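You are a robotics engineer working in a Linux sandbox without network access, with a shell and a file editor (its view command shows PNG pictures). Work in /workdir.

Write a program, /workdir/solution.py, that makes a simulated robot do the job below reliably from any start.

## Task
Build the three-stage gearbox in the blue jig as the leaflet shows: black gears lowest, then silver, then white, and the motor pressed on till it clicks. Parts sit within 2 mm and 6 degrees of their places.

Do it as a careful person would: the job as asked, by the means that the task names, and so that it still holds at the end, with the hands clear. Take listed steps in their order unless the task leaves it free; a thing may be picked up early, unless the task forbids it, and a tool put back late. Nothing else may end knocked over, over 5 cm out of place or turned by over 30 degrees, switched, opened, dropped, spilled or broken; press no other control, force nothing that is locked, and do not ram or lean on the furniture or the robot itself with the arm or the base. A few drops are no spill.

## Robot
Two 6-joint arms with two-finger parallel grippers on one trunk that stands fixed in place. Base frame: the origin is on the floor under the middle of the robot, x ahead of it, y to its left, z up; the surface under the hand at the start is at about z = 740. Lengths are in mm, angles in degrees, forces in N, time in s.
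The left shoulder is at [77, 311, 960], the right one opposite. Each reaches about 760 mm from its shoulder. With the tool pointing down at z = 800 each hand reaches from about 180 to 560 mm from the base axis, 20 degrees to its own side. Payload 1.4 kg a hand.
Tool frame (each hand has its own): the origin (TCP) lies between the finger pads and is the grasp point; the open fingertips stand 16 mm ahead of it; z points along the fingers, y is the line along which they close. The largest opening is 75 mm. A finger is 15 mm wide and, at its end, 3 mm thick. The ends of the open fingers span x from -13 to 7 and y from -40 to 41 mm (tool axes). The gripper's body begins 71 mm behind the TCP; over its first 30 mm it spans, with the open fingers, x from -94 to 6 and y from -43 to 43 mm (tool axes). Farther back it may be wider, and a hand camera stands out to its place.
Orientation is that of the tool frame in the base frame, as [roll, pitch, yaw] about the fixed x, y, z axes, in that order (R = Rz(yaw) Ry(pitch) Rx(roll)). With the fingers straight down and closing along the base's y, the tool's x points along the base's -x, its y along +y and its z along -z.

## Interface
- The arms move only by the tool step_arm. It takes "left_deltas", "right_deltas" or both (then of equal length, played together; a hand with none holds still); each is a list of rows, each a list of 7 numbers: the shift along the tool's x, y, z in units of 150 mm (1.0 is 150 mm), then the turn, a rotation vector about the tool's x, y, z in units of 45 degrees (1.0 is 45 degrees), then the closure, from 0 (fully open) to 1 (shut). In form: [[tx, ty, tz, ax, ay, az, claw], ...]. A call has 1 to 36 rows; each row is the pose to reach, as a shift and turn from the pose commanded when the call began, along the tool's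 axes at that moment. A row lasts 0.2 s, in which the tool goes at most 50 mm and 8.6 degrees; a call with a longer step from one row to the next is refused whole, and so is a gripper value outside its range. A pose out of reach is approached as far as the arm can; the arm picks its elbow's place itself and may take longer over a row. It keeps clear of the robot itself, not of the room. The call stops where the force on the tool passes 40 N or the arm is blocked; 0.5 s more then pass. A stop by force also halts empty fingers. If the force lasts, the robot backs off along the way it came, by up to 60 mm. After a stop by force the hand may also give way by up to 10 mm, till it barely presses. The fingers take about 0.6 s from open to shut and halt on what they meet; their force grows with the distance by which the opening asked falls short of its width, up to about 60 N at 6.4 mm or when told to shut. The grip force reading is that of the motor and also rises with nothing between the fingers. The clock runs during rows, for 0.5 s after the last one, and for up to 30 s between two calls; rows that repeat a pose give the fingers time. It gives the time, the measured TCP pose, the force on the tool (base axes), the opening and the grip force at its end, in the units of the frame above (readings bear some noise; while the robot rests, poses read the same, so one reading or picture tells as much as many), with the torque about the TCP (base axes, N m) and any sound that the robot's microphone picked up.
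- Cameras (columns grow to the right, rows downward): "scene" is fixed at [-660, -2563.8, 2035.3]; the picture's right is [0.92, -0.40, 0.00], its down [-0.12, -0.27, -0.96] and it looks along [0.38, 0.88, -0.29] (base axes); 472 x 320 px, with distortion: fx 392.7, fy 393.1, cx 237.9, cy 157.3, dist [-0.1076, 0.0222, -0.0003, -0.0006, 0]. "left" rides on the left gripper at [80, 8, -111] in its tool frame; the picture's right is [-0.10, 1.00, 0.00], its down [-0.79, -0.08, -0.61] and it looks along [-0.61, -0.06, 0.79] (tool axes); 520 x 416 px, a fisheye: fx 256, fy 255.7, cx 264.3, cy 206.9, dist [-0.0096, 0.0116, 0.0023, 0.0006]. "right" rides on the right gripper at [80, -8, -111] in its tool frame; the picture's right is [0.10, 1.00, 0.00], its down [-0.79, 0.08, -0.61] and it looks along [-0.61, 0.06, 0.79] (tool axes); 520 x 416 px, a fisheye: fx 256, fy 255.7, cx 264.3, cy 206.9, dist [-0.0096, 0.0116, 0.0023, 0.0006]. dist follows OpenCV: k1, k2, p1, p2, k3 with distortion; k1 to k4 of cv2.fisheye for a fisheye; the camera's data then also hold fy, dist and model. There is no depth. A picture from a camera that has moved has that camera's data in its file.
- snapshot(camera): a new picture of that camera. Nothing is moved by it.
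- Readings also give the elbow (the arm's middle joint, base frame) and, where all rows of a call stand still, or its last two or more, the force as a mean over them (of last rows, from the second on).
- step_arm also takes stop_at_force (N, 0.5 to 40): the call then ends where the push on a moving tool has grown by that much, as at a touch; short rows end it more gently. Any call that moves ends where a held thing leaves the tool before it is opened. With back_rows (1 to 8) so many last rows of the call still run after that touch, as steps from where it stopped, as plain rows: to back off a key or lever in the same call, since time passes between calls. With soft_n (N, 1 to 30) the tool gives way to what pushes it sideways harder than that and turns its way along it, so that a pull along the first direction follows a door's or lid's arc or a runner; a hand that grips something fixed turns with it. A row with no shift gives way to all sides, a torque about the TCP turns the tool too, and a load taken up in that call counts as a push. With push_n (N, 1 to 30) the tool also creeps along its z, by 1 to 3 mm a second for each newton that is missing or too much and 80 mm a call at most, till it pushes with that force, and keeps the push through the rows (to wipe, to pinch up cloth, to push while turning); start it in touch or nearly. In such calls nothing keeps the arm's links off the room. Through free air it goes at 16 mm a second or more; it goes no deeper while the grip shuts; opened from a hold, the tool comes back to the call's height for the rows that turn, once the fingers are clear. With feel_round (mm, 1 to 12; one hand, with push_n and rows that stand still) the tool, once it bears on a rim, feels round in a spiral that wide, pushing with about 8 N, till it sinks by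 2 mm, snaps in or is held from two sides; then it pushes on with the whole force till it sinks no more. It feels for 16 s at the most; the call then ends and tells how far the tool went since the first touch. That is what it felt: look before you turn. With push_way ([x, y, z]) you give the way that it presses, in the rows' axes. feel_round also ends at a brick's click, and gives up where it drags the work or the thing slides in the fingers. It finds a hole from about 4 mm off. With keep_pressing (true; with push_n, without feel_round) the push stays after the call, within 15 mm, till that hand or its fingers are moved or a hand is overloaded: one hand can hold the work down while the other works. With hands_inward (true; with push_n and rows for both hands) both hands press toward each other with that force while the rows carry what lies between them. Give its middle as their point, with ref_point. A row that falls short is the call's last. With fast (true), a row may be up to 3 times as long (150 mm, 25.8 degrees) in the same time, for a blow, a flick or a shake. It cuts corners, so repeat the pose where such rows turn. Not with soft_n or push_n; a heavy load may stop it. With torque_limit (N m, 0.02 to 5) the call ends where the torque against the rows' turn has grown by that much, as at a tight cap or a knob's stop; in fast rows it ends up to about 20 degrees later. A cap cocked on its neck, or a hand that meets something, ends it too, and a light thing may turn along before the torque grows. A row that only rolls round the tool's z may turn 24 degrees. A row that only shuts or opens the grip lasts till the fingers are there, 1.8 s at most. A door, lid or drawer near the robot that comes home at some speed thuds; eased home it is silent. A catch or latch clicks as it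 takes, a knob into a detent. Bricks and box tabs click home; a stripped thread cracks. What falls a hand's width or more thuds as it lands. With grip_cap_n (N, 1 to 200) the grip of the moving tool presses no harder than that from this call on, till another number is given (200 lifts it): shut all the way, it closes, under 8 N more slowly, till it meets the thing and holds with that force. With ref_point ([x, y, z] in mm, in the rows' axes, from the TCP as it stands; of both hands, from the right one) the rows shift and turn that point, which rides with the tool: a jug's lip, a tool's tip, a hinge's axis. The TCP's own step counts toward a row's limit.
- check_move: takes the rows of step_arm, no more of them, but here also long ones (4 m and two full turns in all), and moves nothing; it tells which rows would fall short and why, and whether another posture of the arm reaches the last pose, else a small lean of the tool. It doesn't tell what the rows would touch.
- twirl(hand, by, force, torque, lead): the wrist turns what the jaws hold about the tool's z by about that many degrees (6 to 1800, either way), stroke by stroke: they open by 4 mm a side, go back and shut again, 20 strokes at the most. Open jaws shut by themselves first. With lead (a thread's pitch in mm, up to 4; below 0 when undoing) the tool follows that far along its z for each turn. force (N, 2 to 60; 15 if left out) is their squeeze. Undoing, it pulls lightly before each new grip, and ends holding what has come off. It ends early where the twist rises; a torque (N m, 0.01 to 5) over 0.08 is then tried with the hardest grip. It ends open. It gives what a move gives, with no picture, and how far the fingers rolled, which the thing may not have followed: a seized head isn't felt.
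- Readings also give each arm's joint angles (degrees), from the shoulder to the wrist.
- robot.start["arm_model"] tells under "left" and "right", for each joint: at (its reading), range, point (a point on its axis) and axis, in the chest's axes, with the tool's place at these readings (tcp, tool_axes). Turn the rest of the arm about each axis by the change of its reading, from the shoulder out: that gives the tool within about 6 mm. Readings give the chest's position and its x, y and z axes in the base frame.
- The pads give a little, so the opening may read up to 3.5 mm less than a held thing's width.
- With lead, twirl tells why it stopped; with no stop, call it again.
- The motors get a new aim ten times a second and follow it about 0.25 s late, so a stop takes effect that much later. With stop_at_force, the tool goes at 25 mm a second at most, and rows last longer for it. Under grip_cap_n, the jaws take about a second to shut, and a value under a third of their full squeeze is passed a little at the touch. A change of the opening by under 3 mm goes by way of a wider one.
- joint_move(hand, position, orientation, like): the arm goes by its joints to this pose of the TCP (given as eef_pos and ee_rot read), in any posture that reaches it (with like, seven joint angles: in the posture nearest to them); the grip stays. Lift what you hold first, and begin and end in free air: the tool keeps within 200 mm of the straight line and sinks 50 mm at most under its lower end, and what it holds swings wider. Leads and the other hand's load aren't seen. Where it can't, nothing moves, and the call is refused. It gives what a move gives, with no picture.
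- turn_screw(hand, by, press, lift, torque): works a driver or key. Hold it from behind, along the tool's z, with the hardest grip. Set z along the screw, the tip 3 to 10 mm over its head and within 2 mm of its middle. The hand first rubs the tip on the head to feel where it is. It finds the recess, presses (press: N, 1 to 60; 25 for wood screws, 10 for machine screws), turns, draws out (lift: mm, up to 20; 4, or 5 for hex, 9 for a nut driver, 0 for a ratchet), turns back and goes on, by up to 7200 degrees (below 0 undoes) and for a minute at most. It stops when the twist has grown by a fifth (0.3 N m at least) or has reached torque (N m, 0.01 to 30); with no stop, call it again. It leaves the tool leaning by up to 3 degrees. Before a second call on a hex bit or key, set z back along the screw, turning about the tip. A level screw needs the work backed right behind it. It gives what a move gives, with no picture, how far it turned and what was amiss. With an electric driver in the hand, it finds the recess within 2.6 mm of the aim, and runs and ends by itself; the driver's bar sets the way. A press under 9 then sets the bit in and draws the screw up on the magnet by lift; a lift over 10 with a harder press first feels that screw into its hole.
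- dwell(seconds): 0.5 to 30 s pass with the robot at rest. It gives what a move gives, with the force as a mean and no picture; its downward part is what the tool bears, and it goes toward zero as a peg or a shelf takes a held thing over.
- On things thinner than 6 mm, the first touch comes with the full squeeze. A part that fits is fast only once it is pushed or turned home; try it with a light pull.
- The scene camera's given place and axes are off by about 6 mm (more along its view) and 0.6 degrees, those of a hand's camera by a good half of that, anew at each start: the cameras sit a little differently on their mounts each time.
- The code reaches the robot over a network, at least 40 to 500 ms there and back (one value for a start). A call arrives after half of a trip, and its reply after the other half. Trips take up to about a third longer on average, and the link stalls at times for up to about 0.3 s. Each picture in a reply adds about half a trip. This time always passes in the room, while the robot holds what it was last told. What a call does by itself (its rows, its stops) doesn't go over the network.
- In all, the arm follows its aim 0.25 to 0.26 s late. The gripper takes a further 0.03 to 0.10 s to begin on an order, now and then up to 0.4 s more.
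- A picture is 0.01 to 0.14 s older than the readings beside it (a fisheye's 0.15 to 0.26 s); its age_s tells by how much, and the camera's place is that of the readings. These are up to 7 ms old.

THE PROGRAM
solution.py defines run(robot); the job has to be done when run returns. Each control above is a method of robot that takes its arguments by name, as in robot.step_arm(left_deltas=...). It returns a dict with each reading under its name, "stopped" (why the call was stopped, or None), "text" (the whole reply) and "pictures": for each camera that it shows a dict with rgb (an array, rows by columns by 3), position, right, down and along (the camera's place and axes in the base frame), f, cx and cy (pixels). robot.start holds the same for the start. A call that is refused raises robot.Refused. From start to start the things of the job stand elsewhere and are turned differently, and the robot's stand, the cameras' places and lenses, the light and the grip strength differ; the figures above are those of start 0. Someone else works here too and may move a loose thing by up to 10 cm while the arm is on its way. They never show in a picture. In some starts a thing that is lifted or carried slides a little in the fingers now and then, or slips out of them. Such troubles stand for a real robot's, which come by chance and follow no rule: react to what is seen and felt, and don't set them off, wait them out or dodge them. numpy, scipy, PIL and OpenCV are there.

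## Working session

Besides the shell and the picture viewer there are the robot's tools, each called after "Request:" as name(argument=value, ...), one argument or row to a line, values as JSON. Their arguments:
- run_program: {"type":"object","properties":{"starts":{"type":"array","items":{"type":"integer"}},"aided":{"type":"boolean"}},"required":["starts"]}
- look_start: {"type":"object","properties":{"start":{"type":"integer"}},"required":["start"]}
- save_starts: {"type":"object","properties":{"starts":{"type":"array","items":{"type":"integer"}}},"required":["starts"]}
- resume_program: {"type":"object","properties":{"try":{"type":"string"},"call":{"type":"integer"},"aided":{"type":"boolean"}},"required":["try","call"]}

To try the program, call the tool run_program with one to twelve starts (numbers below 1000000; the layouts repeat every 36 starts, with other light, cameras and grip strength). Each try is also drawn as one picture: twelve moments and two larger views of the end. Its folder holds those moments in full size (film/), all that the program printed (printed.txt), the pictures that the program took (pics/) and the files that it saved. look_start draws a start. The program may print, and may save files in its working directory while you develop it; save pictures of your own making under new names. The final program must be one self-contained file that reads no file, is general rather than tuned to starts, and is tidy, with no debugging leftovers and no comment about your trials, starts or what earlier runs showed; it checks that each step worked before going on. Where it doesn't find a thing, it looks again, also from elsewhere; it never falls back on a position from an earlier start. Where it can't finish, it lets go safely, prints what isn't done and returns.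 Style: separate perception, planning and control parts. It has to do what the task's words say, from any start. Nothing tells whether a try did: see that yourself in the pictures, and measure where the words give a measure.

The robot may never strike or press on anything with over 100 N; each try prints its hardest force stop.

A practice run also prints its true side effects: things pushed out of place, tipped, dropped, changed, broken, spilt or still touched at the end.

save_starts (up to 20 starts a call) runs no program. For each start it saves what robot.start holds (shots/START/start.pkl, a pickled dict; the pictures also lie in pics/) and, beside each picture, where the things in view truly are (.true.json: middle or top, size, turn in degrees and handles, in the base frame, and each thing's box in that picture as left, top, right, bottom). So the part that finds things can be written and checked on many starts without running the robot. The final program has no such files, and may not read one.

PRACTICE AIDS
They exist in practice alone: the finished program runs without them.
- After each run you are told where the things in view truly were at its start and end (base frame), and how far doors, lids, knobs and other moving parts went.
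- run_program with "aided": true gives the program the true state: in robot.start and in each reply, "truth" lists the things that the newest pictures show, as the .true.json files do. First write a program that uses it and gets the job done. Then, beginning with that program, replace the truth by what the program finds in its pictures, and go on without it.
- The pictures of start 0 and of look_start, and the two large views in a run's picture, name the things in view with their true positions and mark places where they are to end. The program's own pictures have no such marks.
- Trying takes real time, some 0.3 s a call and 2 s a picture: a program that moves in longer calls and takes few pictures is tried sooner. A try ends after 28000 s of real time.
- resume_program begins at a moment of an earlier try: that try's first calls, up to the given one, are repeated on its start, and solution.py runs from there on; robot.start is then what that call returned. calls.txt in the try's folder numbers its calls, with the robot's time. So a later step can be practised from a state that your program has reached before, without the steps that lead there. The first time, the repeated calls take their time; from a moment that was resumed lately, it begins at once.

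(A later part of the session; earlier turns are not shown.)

```bash
cd /workdir; cat src/50_job.py
```

```text
# ================================================================ the job

@dataclass(eq=False)
class Seat:
    """Where a part belongs: at its home in the jig's frame, resting on the part in another seat.

    Coming down, the part meets a pin, a bore or a dowel at each of the entry heights. It is let
    go at the release height, and may then lie beside its home by the play, a twist.
    """
    name: str
    kind: Kind
    base: 'Seat'
    home: np.ndarray
    entries: tuple = ()
    release: float = 1.0
    play: tuple = (.3, .3, .2, .15, .15, .5)
    colour: str = None
    part: Thing = None

    @property
    def offset(self):
        return inverse(self.base.home) @ self.home

    @property
    def pose(self):
        return self.base.part.pose @ self.offset

    def mismatch(self, part):
        """How far a part's shade is from the colour that the seat needs."""
        darkest, lightest = PLANET_SHADES.get(self.colour, (-np.inf, np.inf))
        return max(darkest - part.shade, 0, part.shade - lightest)

    def suits(self, part):
        """Whether a part may be one for this seat. A gear's colour is sure only from close by."""
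        return part.kind is self.kind and not (part.inspected and self.mismatch(part))


def leaflet():
    """The jig and then the seats, in the order of the leaflet's steps. One pin of each disc points away from the robot."""
    pins = turn('z', -90)
    jig = Seat('jig', JIG, None, np.eye(4))
    housing = Seat('cover', COVER, jig, shift(z=22), (14, DOWEL_LENGTH))
    disc = Seat('spindle', SPINDLE, housing, pins @ shift(z=13), (46,), 3, (.3, .3, .2, .1, .1, 3))
    seats = [jig, housing, Seat('bearing', BEARING, housing, shift(z=51), (5,), 2), disc]
    for colour, ring, planet_height, ring_height in zip(PLANET_SHADES, RINGS, (64, 79, 94), (56, 74, 89)):
        if colour != 'black':
            home = pins @ shift(z=planet_height - 14.5)
            disc = Seat(f'carrier for the {colour} stage', CARRIER, jig, home, (9,), 4.5, (1, 1, .2, .2, .2, 3))
            seats.append(disc)
        for number, angle in enumerate(PIN_ANGLES, 1):
            home = pins @ turn('z', angle) @ shift(PIN_CIRCLE, 0, planet_height)
            seats.append(Seat(f'{colour} planet {number}', PLANET, disc, home, (PIN_LENGTH,), 3.5, (.4, .4, .3, .3, .3, 1), colour))
        housing = Seat(ring.name, ring, housing, shift(z=ring_height), (planet_height + 9.5 - ring_height, DOWEL_LENGTH))
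        seats.append(housing)
    return seats + [Seat('motor', MOTOR, housing, shift(z=95), (7,), 0)]


class Scout:
    """Takes the arms' cameras round the bench."""
    SURVEY = [(0, 310, 0), (-36, 330, 0), (-38, 500, 15), (-10, 500, 15), (20, 500, 15), (36, 310, 0)]
    JIG_VIEWS = [(240, 0, 10, 10), (220, 55, 15, 15), (200, 30, 30, 20), (220, -30, 30, 10), (230, -55, 10, 25), (250, 0, 0, 35)]

    def __init__(self, bench, arms, planner):
        self.bench, self.arms, self.planner = bench, arms, planner
        self.rounds = 0

    def park(self, arm):
        goal = arm.chain.solve(hand_pose(arm.chain, 65 * arm.side, 330, 980, 0))
        if abs(arm.q - goal).max() > 5:
            arm.move(*self.planner.route(arm, goal))

    def go(self, arm, q):
        """Takes an arm to a posture, with the other arm out of the way."""
        self.park(self.arms[arm is self.arms[0]])
        arm.move(*self.planner.route(arm, q), rest=2)

    def pictures(self, arm, postures):
        """A picture from each of the postures that the arm can get to."""
        for q in postures:
            if q is None:
                continue
            try:
                self.go(arm, q)
            except Setback as setback:
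                print(f'A view is left out: {setback}.')
            else:
                yield arm.picture()

    def survey(self):
        """Pictures of the whole bench, each time from other places."""
        swing, roll = wrap(12 * self.rounds, 36), 25 * (self.rounds % 2)
        self.rounds += 1
        return [picture for arm in self.arms for picture in self.pictures(arm, [
            arm.chain.solve(hand_pose(arm.chain, (azimuth + swing) * arm.side, radius, TABLE + 190, pitch, roll))
            for azimuth, radius, pitch in self.SURVEY])]

    def calibrate(self, arm, jig, earlier):
        """Learns an arm's errors, and the jig's place, from views of the jig all round."""
        pictures, seen = [picture for picture in earlier if picture.sensor is arm.sensor], 0
        for picture in self.pictures(arm, (self.planner.view(arm, jig.middle() + (0, 0, 10), *view) for view in self.JIG_VIEWS)):
            seen += self.bench.observe(picture, jig).good
            pictures.append(picture)
        if seen >= 3:
            self.bench.see_fingers(pictures)
        return seen >= 3

    def find_jig(self, pictures):
        """Picks the jig from the pictures one by one, as the cameras do not agree yet."""
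        options = []
        for picture in pictures:
            for guess in Finder(self.bench, [picture]).find([JIG]):
                options.append((guess.density * guess.gain, guess.thing.pose))
                self.bench.forget(guess.thing)
        if not options:
            return None
        pose = max(options, key=lambda option: option[0])[1]
        yaw = 90 + wrap(heading(pose[:3, 0]) - 90, 180)
        return self.bench.add(Thing(JIG, shift(*pose[:2, 3], TABLE) @ turn('z', yaw)), [15, 15, .1, .03, .03, 7])

    def explore(self):
        """Finds the jig, calibrates both arms on it, and finds everything else."""
        for _ in range(3):
            pictures = self.survey()
            jig = self.find_jig(pictures)
            if jig and all(self.calibrate(arm, jig, pictures) for arm in self.arms[::-1]):
                self.bench.table = Table()
                finder = Finder(self.bench, pictures)
                finder.find_fixtures(jig)
                finder.find_parts()
                if any(map(self.bench.lacks, PARTS)):
                    Finder(self.bench, self.survey()).find_parts()
                return jig
            if jig:
                self.bench.forget(jig)
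        raise Setback('the jig is not to be found')

    def look_round(self, point, kind):
        """Looks round a point from up to three sides, till no part of a kind is lacking."""
        arm = min(self.arms, key=lambda arm: length(point - arm.chain.base) - 60 * (length(point - arm.tool()[:3, 3]) < 200))
        point = np.r_[point[:2], TABLE]
        for picture in self.pictures(arm, (self.planner.view(arm, point, 290, roll, 5, 5) for roll in (0, 60, -60))):
            Finder(self.bench, [picture]).find_parts()
            if not self.bench.lacks(kind):
                return

    def look_everywhere(self, kind):
        """Finds all loose parts anew. If one of a kind is still lacking, mirages and fallen parts get a chance."""
        pictures = self.survey()
        for part in self.bench.loose_parts():
            self.bench.forget(part)
        finder = Finder(self.bench, pictures)
        finder.find_parts()
        if self.bench.lacks(kind):
            self.bench.mirages.clear()
            self.bench.fallen.add(kind)
            finder.find_parts()


class Fitter:
    """Takes parts from the bench and fits them, one at a time."""
    TRIES, HOVER, SINK, SQUEEZE = 10, 4.0, 5.0, 6.5
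    PROBES = [(0, 0, 0), (0, 0, 0), (-1.6, 0, 0), (1.6, 0, 0), (0, 1.6, 0), (0, -1.6, 0), (0, 0, 3), (0, 0, -3)]
    HAND_WEIGHTS = (1, 1, .1, .25, .25, .15)

    def __init__(self, bench, planner, scout, seats):
        self.bench, self.planner, self.scout, self.seats = bench, planner, scout, seats
        self.arm, self.part, self.handicaps = scout.arms[0], None, np.zeros(2)

    @property
    def holding(self):
        return bool(self.part and self.part.holder)

    @property
    def stack(self):
        return [seat.part for seat in self.seats if seat.part]

    def housing(self):
        """The top part of the housing, or the bare jig."""
        return [thing for thing in self.stack if thing.kind.period == 180][-1]

    def on_stack(self, part):
        return length((part.middle() - self.stack[0].middle())[:2]) < 32

    def fit(self, seat):
        """Fits a part to its seat, trying again after each setback, and then rather with the other arm."""
        setbacks, self.handicaps = 0, np.zeros(2)
        for tries in range(self.TRIES):
            try:
                if setbacks:
                    self.recover(seat, regrip=setbacks > 1 or seat.kind is PLANET)
                if not self.holding and not (self.part and self.part.fitted):
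                    setbacks = 0
                    self.fetch(seat, wary=tries % 3 == 2)
                inserting = self.holding
                if inserting:
                    self.insert(seat)
                if self.has_gone_home(felt=inserting and 'thud' not in self.arm.heard):
                    seat.part, self.part = self.part, None
                    return
                print(f'The {seat.name} has not gone home.')
                setbacks = 0
            except Setback as setback:
                print(f'The {seat.name} is tried again: {setback}.')
                setbacks += 1
            self.handicaps[self.scout.arms.index(self.arm)] += 2 * tries
        raise Setback(f'the {seat.name} could not be fitted')

    def recover(self, seat, regrip):
        """Backs the working hand off. A part that it does not hold is looked for anew: at its
        seat if it was last over the stack, otherwise round where it was."""
        arm, part = self.arm, self.part
        if not part:
            return
        arm.grip(arm.asked_opening)
        if self.holding and arm.opening < part.kind.width - 4:
            self.let_go(Planner.RELEASE_GAP)
        if arm.tool()[2, 3] < TABLE + 190:
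            arm.rise(35 if self.holding else max(35, part.highest() + 25 - arm.fingertips()[2]))
        if self.holding:
            if regrip:
                self.set_down(self.planner.spare_pose(arm, part))
        elif self.on_stack(part):
            self.bench.put(part, seat.base.part, seat.offset, seat.play)
        else:
            if not part.inspected:
                self.bench.mirages.append(part)
            self.lose_part()

    def lose_part(self):
        """Forgets where the part was, and looks round that place for it."""
        part, self.part = self.part, None
        self.bench.forget(part)
        self.bench.fallen |= {PLANET} & {part.kind}
        self.scout.look_round(part.middle(), part.kind)

    # ------------------------------------------------------------ fetching a part

    def candidates(self, seat):
        """The loose parts that may be for a seat, the likeliest first. The darkest gears go first."""
        return sorted(filter(seat.suits, self.bench.loose_parts()), key=lambda part: (
            not self.on_stack(part), seat.mismatch(part) > 0.3, part.shade * bool(seat.colour) - 0.25 * (part is self.part)))

    def fetch(self, seat, wary):
        """Ends with the part for a seat in a hand, gripped in a way that suits the seat.
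        The arm that has had a look at it is favoured, more so with each look."""
        relays, seen, handicaps, rounds = 0, None, self.handicaps.copy(), self.scout.rounds
        for _ in range(20):
            if not self.candidates(seat) and self.scout.rounds < rounds + 2:
                self.part = None
                self.scout.look_everywhere(seat.kind)
            if not self.candidates(seat):
                raise Setback('it is not to be found')
            part = self.part = self.candidates(seat)[0]
            plan = self.planner.plan(part, shift(z=seat.release) @ seat.pose, handicaps, relays, wary and not self.on_stack(part))
            arm = self.arm = plan.arm
            self.planner.failed.append(part.pose @ plan.grasp)
            if self.approach(plan.grasp, unseen=part is not seen):
                again, seen = part.inspected, self.inspect()
                handicaps = handicaps * again + (2 + 10 * again) * np.array([other is not arm for other in self.scout.arms])
            elif plan.stroke is not None:
                self.rake(plan)
                wary = False
            else:
                self.pick(plan.grasp)
                if plan.relay is not None:
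                    self.set_down(plan.relay)
                    relays, seen, handicaps = relays + 1, None, np.zeros(2)
            self.planner.failed.pop()
            if self.holding:
                return
        raise Setback('it could not be taken')

    def approach(self, grasp, unseen):
        """Takes the hand over the part, and returns whether a look at it is due. A part that is
        hidden from there, or a gear that may lie on its side, is first looked at from elsewhere."""
        arm, part, kind = self.arm, self.part, self.part.kind
        above = shift(z=max(42, kind.shape.height - kind.grip_height + 22)) @ part.pose @ grasp
        way = difference(above, arm.tool())
        arm.asked_opening = min(kind.width + Planner.PICK_GAP, Gripper.WIDEST)
        hidden = not self.on_stack(part) and self.bench.hidden_share((above @ arm.sensor.mount)[:3, 3], part) > 0.4
        in_doubt = unseen and (hidden or kind is PLANET and kind in self.bench.fallen)
        view = self.planner.clear_view(arm, part) if in_doubt else None
        if unseen or length(way[:3]) > 12 or length(way[3:]) > 12:
            self.scout.go(arm, arm.aim(above) if view is None else view)
        return unseen or length(way[:3]) > 60 and not hidden

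    def inspect(self):
        """Finds the part anew from close by, and returns it. If it has gone, it is looked for nearby."""
        part, picture = self.part, self.arm.picture()
        if self.on_stack(part):
            self.bench.loosen(part, Bench.LOOSE)
            if self.bench.observe(picture, part).good or part.inspected:
                return part
        self.bench.forget(part)
        self.part = Finder(self.bench, [picture]).find_near(part)
        if self.part:
            self.part.inspected = not (part.kind is PLANET and self.part.toppled())
        else:
            self.bench.mirages.append(part)
            self.scout.look_round(part.middle(), part.kind)
        return self.part

    def rake(self, plan):
        """Draws the part along with shut fingers, and looks where it has got to."""
        arm, part = self.arm, self.part
        start = part.pose @ plan.grasp
        arm.grip(0)
        arm.poise(start, arm.fingertips(), 10, self.HAND_WEIGHTS, 1.5, 4)
        arm.dip(arm.fingertips(), (arm.tool() - start)[2, 3] + 8)
        arm.glide(shift(*plan.stroke - (0, 0, 8)) @ start, 0.1, free=False)
        arm.rise(50)
        arm.grip(Gripper.WIDEST)
        part.place = shift(*plan.stroke / 2) @ part.place
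        self.lose_part()

    def pick(self, grasp):
        """Grips the part and lifts it. Flat parts leave little room, so the floor is felt for first."""
        arm, part, kind = self.arm, self.part, self.part.kind
        arm.poise(part.pose @ grasp, arm.fingertips(), 10, self.HAND_WEIGHTS, 2.5, 1)
        picture = arm.picture()
        if not self.bench.observe(picture, part, lenient=True).fair and self.bench.hidden_share(picture.eye, part) < 0.5:
            raise Setback('it is not under the hand')
        if kind in SMALL_PARTS and not self.on_stack(part) and not part.toppled():
            self.feel_floor(grasp)
        for tries in itertools.count():
            error = arm.error(part.pose @ grasp, arm.fingertips())
            if abs(error[2]) < kind.grip_slack and length(error[:2]) < 3.5:
                break
            if tries > 6:
                raise Setback('the fingers do not get down beside it')
            arm.poise(part.pose @ grasp, arm.fingertips(), 8, self.HAND_WEIGHTS, 0.9, 4)
            arm.dip(arm.fingertips(), -arm.error(part.pose @ grasp, arm.fingertips())[2], free=True)
        arm.grip(kind.width - self.SQUEEZE)
        if not -3.5 < arm.opening - kind.width < 0.8:
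            arm.grip(kind.width + Planner.PICK_GAP)
            raise Setback('the fingers did not close on it')
        self.bench.take(part, arm.sensor)
        arm.drive.load(kind.mass)
        arm.rise(55 if kind is SPINDLE else 30)

    def feel_floor(self, grasp):
        """Lowers the open fingers beside the part till they rest on the floor."""
        arm, part = self.arm, self.part
        arm.poise(shift(z=-part.kind.grip_height) @ part.pose @ grasp, arm.fingertips(), 11, self.HAND_WEIGHTS, 0.9, 4)
        arm.dip(arm.fingertips(), arm.fingertips()[2] - part.pose[2, 3] + 3)
        for depth in (7, 7, 10, 14, 18):
            before = arm.fingertips()[2]
            arm.dip(arm.fingertips(), depth)
            if before - 1.5 < arm.fingertips()[2] and -8 < arm.fingertips()[2] - part.pose[2, 3] < 4:
                self.bench.touch_floor(part, arm.sensor)
                return
        raise Setback('the fingers do not get down to the floor')

    def check_grip(self, picture):
        """Finds the held part in a picture; it may have slid in the fingers, or out of them."""
        if self.arm.opening < self.part.kind.width - 4:
            raise Setback('it has slipped out of the fingers')
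        self.bench.follow_grip(picture, self.part)

    def let_go(self, gap):
        """Opens the fingers by a gap."""
        part = self.part
        part.place, part.holder = part.pose, None
        self.arm.drive.load(0)
        self.arm.grip(part.kind.width + gap)

    def set_down(self, pose):
        """Lays the held part on the mat."""
        arm, part = self.arm, self.part
        self.scout.go(arm, arm.aim(shift(z=25) @ pose @ inverse(part.place)))
        self.check_grip(arm.picture())
        arm.poise(pose @ inverse(part.place), part.pose[:3, 3], self.HOVER + 1, (.2, .2, .15, .8, .8, .1), 0.9, 4)
        arm.dip(part.pose[:3, 3], (part.pose - pose)[2, 3] + self.SINK)
        self.let_go(Planner.PICK_GAP)
        part.place = shift(*(part.pose - pose)[:2, 3]) @ pose
        self.bench.belief.reset(part, np.diag(Bench.UPRIGHT ** 2))
        arm.rise(part.kind.shape.height - part.kind.grip_height + 20)

    # ------------------------------------------------------------ fitting it

    def look_at_stack(self):
        """Takes a picture and learns from the jig, the top housing part and the top disc in it.
        While a disc is being filled, its gears show how it is turned."""
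        picture, stack = self.arm.picture(), self.stack
        discs = [thing for thing in stack if thing.kind.period == 120]
        gears = stack[stack.index(discs[-1]) + 1:] if self.part.kind is PLANET else []
        for thing in dict.fromkeys([stack[0], self.housing(), *gears, *discs[-1:]]):
            self.bench.observe(picture, thing)
        return picture

    def insert(self, seat):
        """Takes the held part to its seat and lets it go there. A motor that has clicked on stays on."""
        arm, part = self.arm, self.part
        alike = turn('z', np.arange(0, 360, part.kind.period or 10))
        raised = shift(z=seat.release + 3) @ seat.pose
        part.place = part.place @ inverse(self.planner.best_pose(arm, part, raised @ alike, True)) @ raised
        top = max(thing.highest() for thing in self.stack)
        self.scout.go(arm, arm.aim(self.tool_over(seat, top - seat.pose[2, 3] + 12)))
        self.check_grip(self.look_at_stack())
        arm.heard = ''
        try:
            for entry in seat.entries:
                self.enter(seat, entry)
            if part.kind is MOTOR:
                self.click_on()
            else:
                self.lower(seat)
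        except Setback:
            if not arm.clicked:
                raise
        self.free_fingers()
        self.unsettle(seat.base, 5)
        self.bench.put(part, seat.base.part, seat.offset, seat.play)
        self.let_go(min(Planner.RELEASE_GAP, 0.4 * part.kind.width))
        arm.rise(part.kind.shape.height - part.kind.grip_height + 22)

    def free_fingers(self):
        """Lifts the fingertips out of the ring round a carrier: opened there, they would wedge in it."""
        arm, part = self.arm, self.part
        for _ in range(4 * (part.kind is CARRIER)):
            depth = self.housing().highest() - DOWEL_LENGTH - arm.fingertips()[2]
            if depth < -1:
                arm.grip(part.kind.width + Planner.RELEASE_GAP)
                if arm.opening > arm.asked_opening - 3:
                    return
                arm.grip(part.kind.width - self.SQUEEZE)
            arm.rise(max(depth + 2.5, 2), 0.1)

    def unsettle(self, seat, yaw):
        """Allows for a disc's having been pushed about within its play and turned, with its gears."""
        if seat.kind.period == 120:
            self.bench.loosen(seat.part, (0.7 * seat.play[0], 0.7 * seat.play[1], 0, 0, 0, yaw))
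            for rider in self.seats:
                if rider.base is seat and rider.part:
                    self.bench.put(rider.part, seat.part, rider.offset, rider.play)

    def tool_over(self, seat, height, aside=np.eye(4)):
        """The tool's pose that holds the part at a height over its seat, and a little aside in the seat's frame."""
        return shift(z=height) @ seat.pose @ aside @ inverse(self.part.place)

    def height(self, seat):
        return self.part.pose[2, 3] - seat.pose[2, 3]

    def tip(self):
        """The middle of the held part's face that meets the stack."""
        return apply(self.part.pose, (0, 0, {COVER: 25, MOTOR: 5}.get(self.part.kind, 0)))

    def weights(self, upward=0.15):
        """How much each of the six errors of the held part's pose matters."""
        tilt = 0.15 + self.part.kind.shape.radius / 150
        return 1, 1, upward, tilt, tilt, {0: .02, 120: .3, 180: .6}[self.part.kind.period]

    def hover(self, seat, entry, aside):
        """Brings the held part onto the shoulder's arc through an entry."""
        if entry == seat.entries[0]:
            self.arm.poise(self.tool_over(seat, entry, aside), self.tip(), self.HOVER, self.weights(), 0.8, 3)
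            self.check_grip(self.look_at_stack())
        self.arm.poise(self.tool_over(seat, entry, aside), self.tip(), self.HOVER, self.weights(), 0.45, 6)

    def enter(self, seat, entry):
        """Lowers the held part past an entry. If it stays on top, it is tried a little aside.
        A part that only binds on the dowels drops home when it is let go."""
        arm, dowels = self.arm, entry == DOWEL_LENGTH
        outward = turn('z', heading(self.tip() - arm.chain.base) - heading(seat.pose[:3, 0]))[:2, :2]
        inside = entry - min(2.5, entry / 3)
        for tries, (*offset, yaw) in enumerate(self.PROBES[:2 if dowels else 8 if seat.kind is MOTOR else 6]):
            if tries:
                self.unsettle(seat.base, 2)
                arm.rise(7, 0.1)
            self.hover(seat, entry, shift(*outward @ offset) @ turn('z', yaw))
            arm.dip(self.tip(), self.height(seat) - entry + self.SINK)
            if self.height(seat) > inside:
                arm.press(self.tip(), 5)
            if self.height(seat) < inside or arm.clicked:
                return
            self.bench.touch(self.part, seat.base.part, seat.pose[2, 3] + entry - 0.4)
        if not dowels:
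            raise Setback('it does not go in')

    def lower(self, seat):
        """Takes the part on down to its release height. What has play is drawn to the middle of it."""
        if self.height(seat) > seat.release + 10:
            self.arm.glide(self.tool_over(seat, seat.release), 0.06, free=False)
        self.sink(seat)
        if seat.kind in (SPINDLE, CARRIER, PLANET):
            goal = shift(z=seat.release + 1) @ self.stack[0].pose @ seat.home @ inverse(self.part.place)
            self.arm.settle(goal, self.tip(), np.diag(self.weights(upward=0.3)), 0.8, 3)
            self.sink(seat)
        if seat.kind is PLANET and self.height(seat) > seat.release + 2.7:
            raise Setback('it does not go down')

    def sink(self, seat):
        for _ in range(2):
            if self.height(seat) > seat.release + 2.5:
                self.arm.dip(self.tip(), self.height(seat) - seat.release + 1)

    def click_on(self):
        """Presses the motor on, harder each time, till it has clicked."""
        for force in (6, 12, 20):
            self.arm.press(self.tip(), force)
            if self.arm.clicked:
                return
        raise Setback('it does not click')

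    def has_gone_home(self, felt):
        """Looks whether the part sits in its seat; in doubt, from other sides too. The motor has
        to have clicked. A part that shows only faintly counts if it was felt to go in. What seems
        sunk below the seat is the part under it."""
        arm, part = self.arm, self.part
        if part.kind is MOTOR and arm.clicked:
            return True
        fits, offsets, allowed = [], [], {180: 1.8, 120: 3.0, 0: 3.6}[part.kind.period]
        least, glimpsed = (0.6, False) if part.kind is PLANET else (Fit.LEAST_SUPPORT, True)
        for roll in (0, 50, -50):
            if roll or not felt:
                view = self.planner.view(arm, part.middle(), 190, roll, 5, 20)
                if view is None:
                    continue
                self.scout.go(arm, view)
            picture = self.look_at_stack()
            if part.kind is PLANET:
                glimpsed |= self.bench.observe(picture, part).good
            fit, offset = self.bench.misplacement(picture, part)
            sunk = part.kind.period and fit.pose[2, 3] < part.pose[2, 3] - 4
            if fit.support > least and not sunk:
                fits.append(fit)
                offsets.append(offset)
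                if part.kind is not MOTOR and (felt or len(fits) > 1) and np.median(offsets) < allowed * (1 if roll else 0.8):
                    return True
        if fits:
            part.place, part.fitted = max(fits, key=lambda fit: fit.support).pose, False
            self.bench.belief.reset(part, np.diag(Bench.LOOSE ** 2))
        elif felt and glimpsed:
            return True
        else:
            self.lose_part()
        return False

    def build(self):
        """Fills the seats that are still empty, in their order."""
        if not self.stack:
            self.seats[0].part = self.scout.explore()
        for seat in self.seats:
            if not seat.part:
                self.fit(seat)

    def withdraw(self):
        """Sets down what a hand may still hold, and takes both hands clear."""
        for _ in range(3):
            try:
                if self.holding:
                    self.recover(next(seat for seat in self.seats if not seat.part), regrip=True)
                for arm in self.scout.arms:
                    self.scout.park(arm)
                return
            except Setback as setback:
                print(f'The hands are not clear yet: {setback}.')


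def run(robot):
    bench, seats = Bench(), leaflet()
    arms = [Arm(robot, name, bench.belief) for name in ('right', 'left')]
    planner = Planner(bench, arms)
    fitter = Fitter(bench, planner, Scout(bench, arms, planner), seats)
    try:
        fitter.build()
        print('The gearbox is built.')
    except Setback as setback:
        print(f'Not finished: {setback}. Still to fit:', ', '.join(seat.name for seat in seats[1:] if not seat.part))
    fitter.withdraw()
```

```bash
cd /workdir; grep -nE "== STEP|PRINT|STOP|RECOVER|SURVEY" runs/035_start25/trace.txt | cut -c1-220 | head -90
```

```text
2:  74 == STEP 1 cover clock 134 cpu 11 []
32: 120 == STEP 2 bearing clock 220 cpu 17 []
48: 140  PRINT The bearing is tried again: the fingers did not close on it.
49: 140  RECOVER {'regrip': False} False
64: 162  PRINT The bearing is tried again: the fingers did not close on it.
65: 162  RECOVER {'regrip': False} False
87: 202  PRINT The bearing is tried again: the fingers did not close on it.
88: 202  RECOVER {'regrip': False} False
109: 231  PRINT The bearing is tried again: the fingers did not close on it.
110: 231  RECOVER {'regrip': False} False
127: 269   STOP [ 0.08 74.7  38.96  4.23 -3.89 60.41] an, tilt: [-5.7, 58.7]
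130: 269  PRINT The bearing is tried again: stopped in row 19 (right hand): the force on the tool passed its limit at 40 N (the readings are from after the stop); the commanded pose is now the measured one.
131: 269  RECOVER {'regrip': False} False
136: 288  SURVEY
172: 397  PRINT The bearing is tried again: the fingers did not close on it.
173: 397  RECOVER {'regrip': False} False
176: 403   STOP [ 1.63 73.38 18.45 51.91 -3.71 46.02] an, tilt: [-5.7, 58.7]
179: 403  PRINT The bearing is tried again: stopped in row 15 (right hand): the force on the tool passed its limit at 40 N (the readings are from after the stop); the commanded pose is now the measured one.
180: 403  RECOVER {'regrip': False} False
182: 412   STOP [-3.13 68.45 19.46 57.43 -5.3  51.2 ] an, tilt: [-5.7, 58.7]
185: 412  PRINT A view is left out: stopped in row 21 (right hand): the force on the tool passed its limit at 40 N (the readings are from after the stop); the commanded pose is now the measured one.
186: 412  SURVEY
267: 577 == STEP 3 spindle clock 1130 cpu 70 []
328: 685  PRINT The spindle is tried again: it does not go in.
329: 685  RECOVER {'regrip': False} True
382: 786  PRINT The spindle is tried again: it does not go in.
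383: 786  RECOVER {'regrip': True} True
413: 834 == STEP 4 black planet 1 clock 1544 cpu 77 []
447: 872 == STEP 5 black planet 2 clock 1610 cpu 78 []
482: 905 == STEP 6 black planet 3 clock 1665 cpu 80 []
542: 964 == STEP 7 black ring clock 1758 cpu 83 []
574:1003 == STEP 8 carrier for the silver stage clock 1824 cpu 85 []
603:1033 == STEP 9 silver planet 1 clock 1875 cpu 88 []
649:1088 == STEP 10 silver planet 2 clock 1988 cpu 93 []
684:1122 == STEP 11 silver planet 3 clock 2042 cpu 95 []
701:1147  PRINT [commands[-1] - lead], direction)
719:1147  PRINT calls 1147 pics 166 real 2377 cpu 99
```

```bash
cd /workdir; cat src/31_planner.py src/30_space.py
```

```text
@dataclass
class Plan:
    """Which arm takes a part, and the tool's pose in the part's frame. With a relay the part is
    to be set down at that pose for a better grip; with a stroke it is only raked along by that shift."""
    cost: float
    arm: object
    grasp: np.ndarray
    relay: np.ndarray = None
    stroke: np.ndarray = None


class Planner:
    """Rates hand poses by reach, posture and clearance, and chooses grasps and routes by that."""
    ANGLES, PITCHES = np.arange(0, 360, 10), np.array([-24, -17, -10, 0, 8, 15, 22, 29, 36, 42, 47, 50, 53, 62, 75, 90])
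    PICK_GAP, RELEASE_GAP = 14, 8
    LAST_RESORT, OUT_OF_QUESTION = 100, 150

    def __init__(self, bench, arms):
        self.bench, self.arms, self.failed = bench, arms, []
        self.grasps = {kind: grasp_pose(*np.meshgrid(self.ANGLES, self.PITCHES), kind.grip_height) for kind in PARTS}
        self.fouling = {kind: self.fouls(kind) for kind in PARTS}

    def fouls(self, kind):
        """The cost of each grasp for coming near the part itself elsewhere than at the pads."""
        grasps = shift(z=TABLE + 100) @ self.grasps[kind]
        balls = placed(hand_balls(kind.width + 8), grasps.reshape(-1, 4, 4))
        gap = clearance(balls, [Thing(kind, shift(z=TABLE + 100))], 4).reshape(grasps.shape[:2])
        return np.where(gap > 1.5, (4 - gap) ** 2 / 2, np.inf)

    def obstacles(self, but=None):
        return [thing for thing in self.bench.things if thing is not but and not thing.holder] + [Thing(STAND, np.eye(4))]

    def posture_costs(self, tools, precise, only=None):
        """The cost of tool poses for each arm. Fitting a part wants a bent elbow and a steep view."""
        costs = []
        for arm in [only] if only else self.arms:
            foot = inverse(arm.sensor.foot())
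            q, above = arm.chain.solve(foot @ tools), arm.chain.solve(foot @ shift(z=45) @ tools)
            margin = np.minimum(arm.chain.margin(q), arm.chain.margin(above))
            lean = 180 - tilt_of(tools)
            cost = (q[..., 4] / 30) ** 2 + (q[..., 5] / 65) ** 2 + (np.maximum(22 - margin, 0) / 5) ** 2
            cost += (np.maximum(lean - 38, 0) / 8) ** 2 + (np.maximum(34 - q[..., 2], 0) / 4) ** 2
            cost += (np.arcsin(tools[..., 2, 1].clip(-1, 1)) / RAD / 12) ** 2
            if precise:
                cost += ((lean - 10) / 11) ** 2 + (np.maximum(48 - q[..., 2], 0) / 8) ** 2
            costs.append(np.where(margin > 4, cost, np.inf))
        return np.array(costs)

    def costs(self, tools, part, opening, precise=False, only=None):
        """The cost of tool poses for each arm, with the fingers that far open and the camera's view of them free."""
        costs = self.posture_costs(tools, precise, only)
        worth = costs.min(0) < min(costs.min() + 90, self.OUT_OF_QUESTION)
        crowding = np.full(worth.shape, np.inf)
        if worth.any():
            tools, obstacles, hand = tools[worth], self.obstacles(part), hand_balls(min(opening, Gripper.WIDEST))
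            gap = clearance(placed(np.vstack([hand, sweep_balls(part.kind.width, opening)]), tools), obstacles, 2)
            padded = placed(hand, shift(z=4) @ tools)
            padded[..., 3] += np.clip(4.5 + 0.3 * (Gripper.TIP - hand[:, 2]), 3, 11)
            crowding[worth] = (6 * np.maximum(1 - gap, 0) ** 2 + (clearance(padded, obstacles, 0) / 2.5) ** 2
                               - 2 * clearance(placed(SIGHT_LINE, shift(z=10) @ tools), obstacles, 0)
                               + np.maximum(8 - stand_clearance(tools), 0) ** 2 / 4)
        return costs + crowding

    def discredit(self, tools):
        """The cost of tool poses for being like grasps that have failed."""
        return sum(4 * (length((tools - failed)[..., :3, 3]) < 20) * np.exp(-(length((tools - failed)[..., :3, 0]) / 0.3) ** 2)
                   for failed in self.failed)

    @staticmethod
    def best_turn(kind, costs):
        """For each grasp angle, the least cost over the turns that leave the part looking the same."""
        return np.min([np.roll(costs, -k, -1) for k in range(0, 36, int(kind.period) // 10 or 1)], 0)

    def plan(self, part, goal, handicaps, relays, wary):
        """The best way to take a part to a goal pose. Each arm has a handicap, and each relay so far
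        makes another dearer. A wary plan rakes a small part along rather than take it in a far or tight place."""
        kind, grasps = part.kind, self.grasps[part.kind]
        pick = self.costs(part.pose @ grasps, part, kind.width + self.PICK_GAP) + self.fouling[kind]
        pick += (handicaps - handicaps.min())[:, None, None] + self.discredit(part.pose @ grasps)
        fit = self.best_turn(kind, self.costs(shift(z=3) @ goal @ grasps, part, kind.width + self.RELEASE_GAP, True) + self.fouling[kind])
        plans = [self.cheapest(kind, pick + fit)]
        detour = (12 if kind in (SPINDLE, MOTOR) else 6) * (1 + 2 * relays)
        if plans[0].cost > pick.min() + fit.min() + detour:
            plans += self.relays(part, pick, fit, detour)
        if tilt_of(part.pose) > 10 and not min(plan.cost for plan in plans) < pick.min() + 40:
            plans += self.hauls(part, pick, fit, 4 * detour)
        best = min(plans, key=lambda plan: plan.cost)
        awkward = best.arm.chain.solve(part.pose @ best.grasp)[2] < Arm.EASY_BEND or pick.min() > 15
        if wary and kind in SMALL_PARTS and awkward:
            best.cost = self.OUT_OF_QUESTION - 1
        if not best.cost < self.LAST_RESORT:
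            best = min([best] + [self.rake(part, arm) for arm in self.arms], key=lambda plan: plan.cost)
        if not best.cost < self.OUT_OF_QUESTION:
            raise Setback(f'no grasp reaches the {kind.name}')
        return best

    def cheapest(self, kind, costs, relay=None):
        arm, pitch, angle = np.unravel_index(costs.argmin(), costs.shape)
        return Plan(costs.min(), self.arms[arm], self.grasps[kind][pitch, angle], relay)

    def free_spots(self, part):
        """Places on the bare mat with room for a part."""
        spots = np.dstack(np.mgrid[260:680:40, -400:401:40]).reshape(-1, 2)
        balls = np.c_[spots, np.full(len(spots), TABLE + 10), np.zeros(len(spots))]
        room = np.min([other.kind.shape.distance(apply(inverse(other.pose), balls[:, :3] - (0, 0, 8)))
                       for other in self.obstacles(part)], 0)
        return spots[np.minimum(room, self.bench.table.margin(spots) - 30) > part.kind.shape.radius + 22]

    def relays(self, part, pick, fit, detour):
        """Plans that set the part down where another grasp, or the other arm, can take over."""
        kind, grasps = part.kind, self.grasps[part.kind]
        rolled = (np.arange(36)[:, None] + np.arange(36)) % 36

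        def plan_for(spot, there):
            there = there[..., rolled].transpose(2, 0, 1, 3)
            totals = (there + pick).min((1, 2, 3)) + (there + fit).min((1, 2, 3))
            yaw = totals.argmin()
            plan = self.cheapest(kind, there[yaw] + pick, spot @ turn('z', self.ANGLES[yaw]))
            plan.cost = totals[yaw] + detour
            return plan

        spots = [shift(*spot, TABLE) for spot in self.free_spots(part)]
        spots.sort(key=lambda spot: plan_for(spot, self.posture_costs(spot @ grasps, False)).cost)
        return [plan_for(spot, self.costs(spot @ grasps, part, kind.width + self.PICK_GAP)) for spot in spots[:6]]

    def hauls(self, part, pick, fit, detour):
        """Plans that take a toppled part, as it lies, to where it can be taken up better."""
        kind, grasps = part.kind, self.grasps[part.kind]
        lying = shift(*-part.middle()[:2], -self.bench.floor(part.middle()) + TABLE) @ part.pose

        def plan_for(pose, there):
            plan = self.cheapest(kind, there + pick, pose)
            plan.cost += (there + fit).min() + detour
            return plan

        spots = sorted(self.free_spots(part), key=lambda spot: min(length(spot - arm.chain.base[:2]) for arm in self.arms))
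        poses = [shift(*spot) @ turn('z', yaw) @ lying for spot in spots[:60:6] for yaw in self.ANGLES[::3]]
        poses.sort(key=lambda pose: plan_for(pose, self.posture_costs(pose @ grasps, False) + self.fouling[kind]).cost)
        return [plan_for(pose, self.costs(pose @ grasps, part, kind.width + self.PICK_GAP)) for pose in poses[:8]]

    def open_way(self, part, wanted):
        """The heading, near a wanted one, in which a part can be drawn along to where there is room."""
        turns = np.array(sorted(range(-150, 181, 30), key=abs))
        path = [(along, aside, 0) for along in range(4, 66, 2) for aside in np.linspace(-1, 1, 7) * min(3 + along / 2, 22)]
        points = part.middle() + np.einsum('aij,pj->api', turn('z', wanted + turns)[:, :3, :3], path)
        room = np.min([other.kind.shape.distance(apply(inverse(other.pose), points)) for other in self.obstacles(part)], 0)
        return wanted + turns[np.argmin(np.sum(room < 1.5, 1) + abs(turns) / 30)]

    def rake(self, part, arm):
        """The plan that hooks shut fingers over a part's top edge, to draw it nearer, into the open, or onto its foot."""
        outward = part.middle() - arm.chain.base
        way = turn('z', heading(-part.pose[:3, 2]) if tilt_of(part.pose) > 10 else self.open_way(part, heading(-outward)))[:3, 0]
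        rims = apply(part.pose, part.kind.shape.rims)
        hook = rims[np.argmax(rims[:, 2] - 0.3 * rims @ way)] - 2 * way
        pitches, rolls = np.meshgrid(range(0, 76, 3), range(-90, 91, 15))
        tools = shift(*hook) @ turn('z', heading(outward)) @ turn('y', 180 - pitches) @ turn('z', rolls) @ shift(*-Gripper.CORNER)
        costs = self.costs(tools, part, 0, only=arm)[0] + self.posture_costs(shift(*45 * way) @ tools, False, arm)[0] / 4
        best = np.unravel_index(costs.argmin(), costs.shape)
        return Plan(self.LAST_RESORT + costs[best] / 4, arm, inverse(part.pose) @ tools[best], stroke=45 * way)

    def best_pose(self, arm, part, poses, precise):
        """Of some poses for a held part, the one that suits its arm best."""
        costs = self.costs(poses @ inverse(part.place), part, part.kind.width + self.RELEASE_GAP, precise, arm)
        if not costs.min() < self.OUT_OF_QUESTION:
            raise Setback(f'the {part.kind.name} lies badly in the hand')
        return poses[costs.argmin()]

    def spare_pose(self, arm, part):
        """A place on the mat where a held part can be set down."""
        poses = shift(*self.free_spots(part).T, TABLE + 12)[:, None] @ turn('z', self.ANGLES[::2])
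        poses = poses.reshape(-1, 4, 4)
        poses = poses[self.posture_costs(poses @ inverse(part.place), False, arm)[0].argsort()[:200]]
        return shift(z=-12) @ self.best_pose(arm, part, poses, False)

    def view(self, arm, point, distance, roll=0, pitch=10, off_axis=10):
        """A posture whose camera sees a point from a distance, at an angle off the tool's axis."""
        for lean in range(pitch, pitch + 45, 5):
            tool = turn('z', heading(point - arm.chain.base)) @ turn('y', 180 - lean) @ turn('z', -roll)
            seen = arm.sensor.mount[:3, 3] + distance * turn('y', -off_axis)[:3, 2]
            tool = shift(*point) @ tool @ shift(*-seen)
            q = arm.chain.solve(tool)
            if arm.chain.margin(q) > 8 and tool[2, 3] > TABLE + 110 and self.gaps(arm, [q, q])[0].min() > 25:
                return q
        return None

    def clear_view(self, arm, part):
        """A posture with a view of a part from above, or from a side if something is in the way."""
        views = [self.view(arm, part.middle(), 230, roll, 5, 22 if roll else 5) for roll in (0, 50, -50, 90, -90)]
        return min((q for q in views if q is not None), default=None, key=lambda q: max(
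            0.1, self.bench.hidden_share((arm.chain.tool(q) @ arm.sensor.mount)[:3, 3], part)))

    def gaps(self, arm, postures):
        """The clearance of an arm and its load along a joint path, and the tool's travel along it."""
        true = [arm.sensor.true_angles(q) for q in postures]
        path = np.vstack([np.linspace(a, b, int(3 * arm.rows_needed(a, b)) + 2) for a, b in zip(true, true[1:])])
        tools = arm.sensor.foot() @ arm.chain.tool(path)
        balls = [hand_balls(round(max(arm.opening, arm.asked_opening)))]
        for part in self.bench.things:
            if part.holder is arm.sensor:
                balls.append(np.pad(apply(part.place, part.kind.shape.rims[::2]), ((0, 0), (0, 1))))
        obstacles = self.obstacles()
        gaps = np.min([clearance(placed(np.vstack(balls), tools), obstacles), stand_clearance(tools) + 15,
                       clearance(arm_balls(arm.chain, path), obstacles)], 0)
        return gaps, np.r_[0, np.cumsum(length(np.diff(tools[:, :3, 3], axis=0)))]

    def route(self, arm, goal):
        """Joint waypoints to a posture that keep clear of everything; the ends may lie close to things."""
        ends = arm.chain.tool(np.array([arm.q, goal]))
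        routes = [[]] + [[arm.chain.solve(arm.raised(end, ends[:, 2, 3].max() + lift - end[2, 3], back)) for end in ends]
                         for lift, back in ((0, 0), (30, 0), (60, 0), (100, 0), (60, 60), (140, 30), (120, 110), (200, 60))]
        options = []
        for waypoints in routes:
            waypoints = [*map(arm.chain.within, waypoints), goal]
            gaps, travel = self.gaps(arm, [arm.q] + waypoints)
            wanted = np.minimum(np.minimum(gaps[0] + 0.2 * travel, gaps[-1] + 0.2 * (travel[-1] - travel)) - 2, 26)
            options.append((np.max(wanted - gaps), waypoints))
            if options[-1][0] <= 0:
                break
        lack, waypoints = min(options, key=lambda option: option[0])
        if lack > 18:
            raise Setback('there is no clear way for the arm')
        return waypoints


# ================================================================ planning

SIGHT_LINE = np.linspace((70, 0, -92, 4), (22, 0, 0, 8), 8)


@functools.lru_cache(None)
def hand_balls(opening):
    """The hand as balls in the tool frame: rows of x, y, z and radius."""
    balls = []
    for z in (15.5, 12.5, 9, 5, 0, -6, -13, -21, -30, -40):
        far, thick = max(-3 - 1.2 * (Gripper.TIP - z), -66), 3 + 0.42 * (Gripper.TIP - z)
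        radius = min(0.5 + 0.15 * (Gripper.TIP - z), thick / 2)
        for x in np.linspace(far + radius, 7 - radius, int((7 - far) / (2.5 + 1.3 * radius)) + 2):
            for y in {radius, thick - radius}:
                balls += [(x, side * (opening / 2 + y), z, radius) for side in (-1, 1)]
    half = max(45, opening / 2 + 42)
    balls += [(x, y, z, 14) for x in (-85, -60, -35, -8) for y in np.linspace(14 - half, half - 14, 6) for z in (-54, -80)]
    balls += [(-44, 0, z, 42) for z in (-110, -140, -170)]
    return np.array(balls + [(82, y, -115, 16) for y in (-8, 8)] + [(x, 0, -125, 14) for x in (15, 40, 60)])


def sweep_balls(width, opening):
    """The room that the fingertips pass through as they close on a part."""
    ways = np.arange(width / 2 + 1.5, opening / 2, 2.5)
    return np.reshape([(1.5, y, z, 1.5) for y in (*ways, *-ways) for z in (14.5, 11, 7.5)], (-1, 4))


def arm_balls(chain, q):
    """The links from the shoulder to the wrist as balls in the base frame, for many postures."""
    frames = chain.frames(q)
    joints = [f[..., :3, 3] for f in frames[1:5]]
    centres = [a + (b - a) * t for a, b in zip(joints, joints[1:]) for t in (0, .25, .5, .75)] + [joints[-1]]
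    centres = np.stack(centres, -2)
    return np.concatenate([centres, np.full(centres.shape[:-1] + (1,), 48.0)], -1)


def placed(balls, poses):
    """Balls moved by each of many poses."""
    centres = balls[:, :3] @ poses[:, :3, :3].transpose(0, 2, 1) + poses[:, None, :3, 3]
    return np.concatenate([centres, np.broadcast_to(balls[:, 3:], centres.shape[:2] + (1,))], -1)


def clearance(balls, things, limit=30.0):
    """The least distance of each set of balls from the table and the things, up to a limit."""
    flat = balls.reshape(-1, 4)
    gap = np.minimum(flat[:, 2] - flat[:, 3] - TABLE, limit)
    low, high = flat[:, :3].min(0) - flat[:, 3].max() - limit, flat[:, :3].max(0) + flat[:, 3].max() + limit
    for thing in things:
        shape, pose = thing.kind.shape, thing.pose
        rims = apply(pose, shape.rims)
        if (rims.max(0) > low).all() and (rims.min(0) < high).all():
            outside = np.maximum(rims.min(0) - flat[:, :3], flat[:, :3] - rims.max(0))
            near = np.maximum(np.maximum(outside[:, 0], outside[:, 1]), outside[:, 2]) - flat[:, 3] < gap
            gap[near] = np.minimum(gap[near], shape.distance(apply(inverse(pose), flat[near, :3])) - flat[near, 3])
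    return gap.reshape(balls.shape[:-1]).min(-1)


def stand_clearance(tools):
    """The hand's distance from the robot's stand. The robot itself reckons with wide open fingers."""
    balls = placed(hand_balls(Gripper.WIDEST), tools)
    return (STAND.shape.distance(balls[..., :3]) - balls[..., 3]).min(-1)


def hand_pose(chain, azimuth, radius, z, pitch, roll=0.0):
    """A tool pose in the arm's own polar terms; pitch leans the fingers outward."""
    return shift(*chain.base[:2]) @ turn('z', azimuth) @ shift(radius, 0, z) @ turn('y', 180 - pitch) @ turn('z', -roll)


def grasp_pose(angle, pitch, lowest):
    """The tool's pose in a part's frame: closing level across its axis, the fingertips reaching
    down to lowest. At the flattest pitch that the table allows they stay short, for more reach."""
    pitch = np.asarray(pitch, float)
    beside = np.interp(pitch, (0, 50, 53, 62, 90), (4.5, 0, 3, -1, -3.6))
    raised = 10 * np.sin(np.maximum(-pitch, 0) * RAD)
    return turn('z', angle) @ shift(-beside, 0, lowest + raised) @ turn('y', 180 - pitch) @ shift(*-Gripper.CORNER)
```

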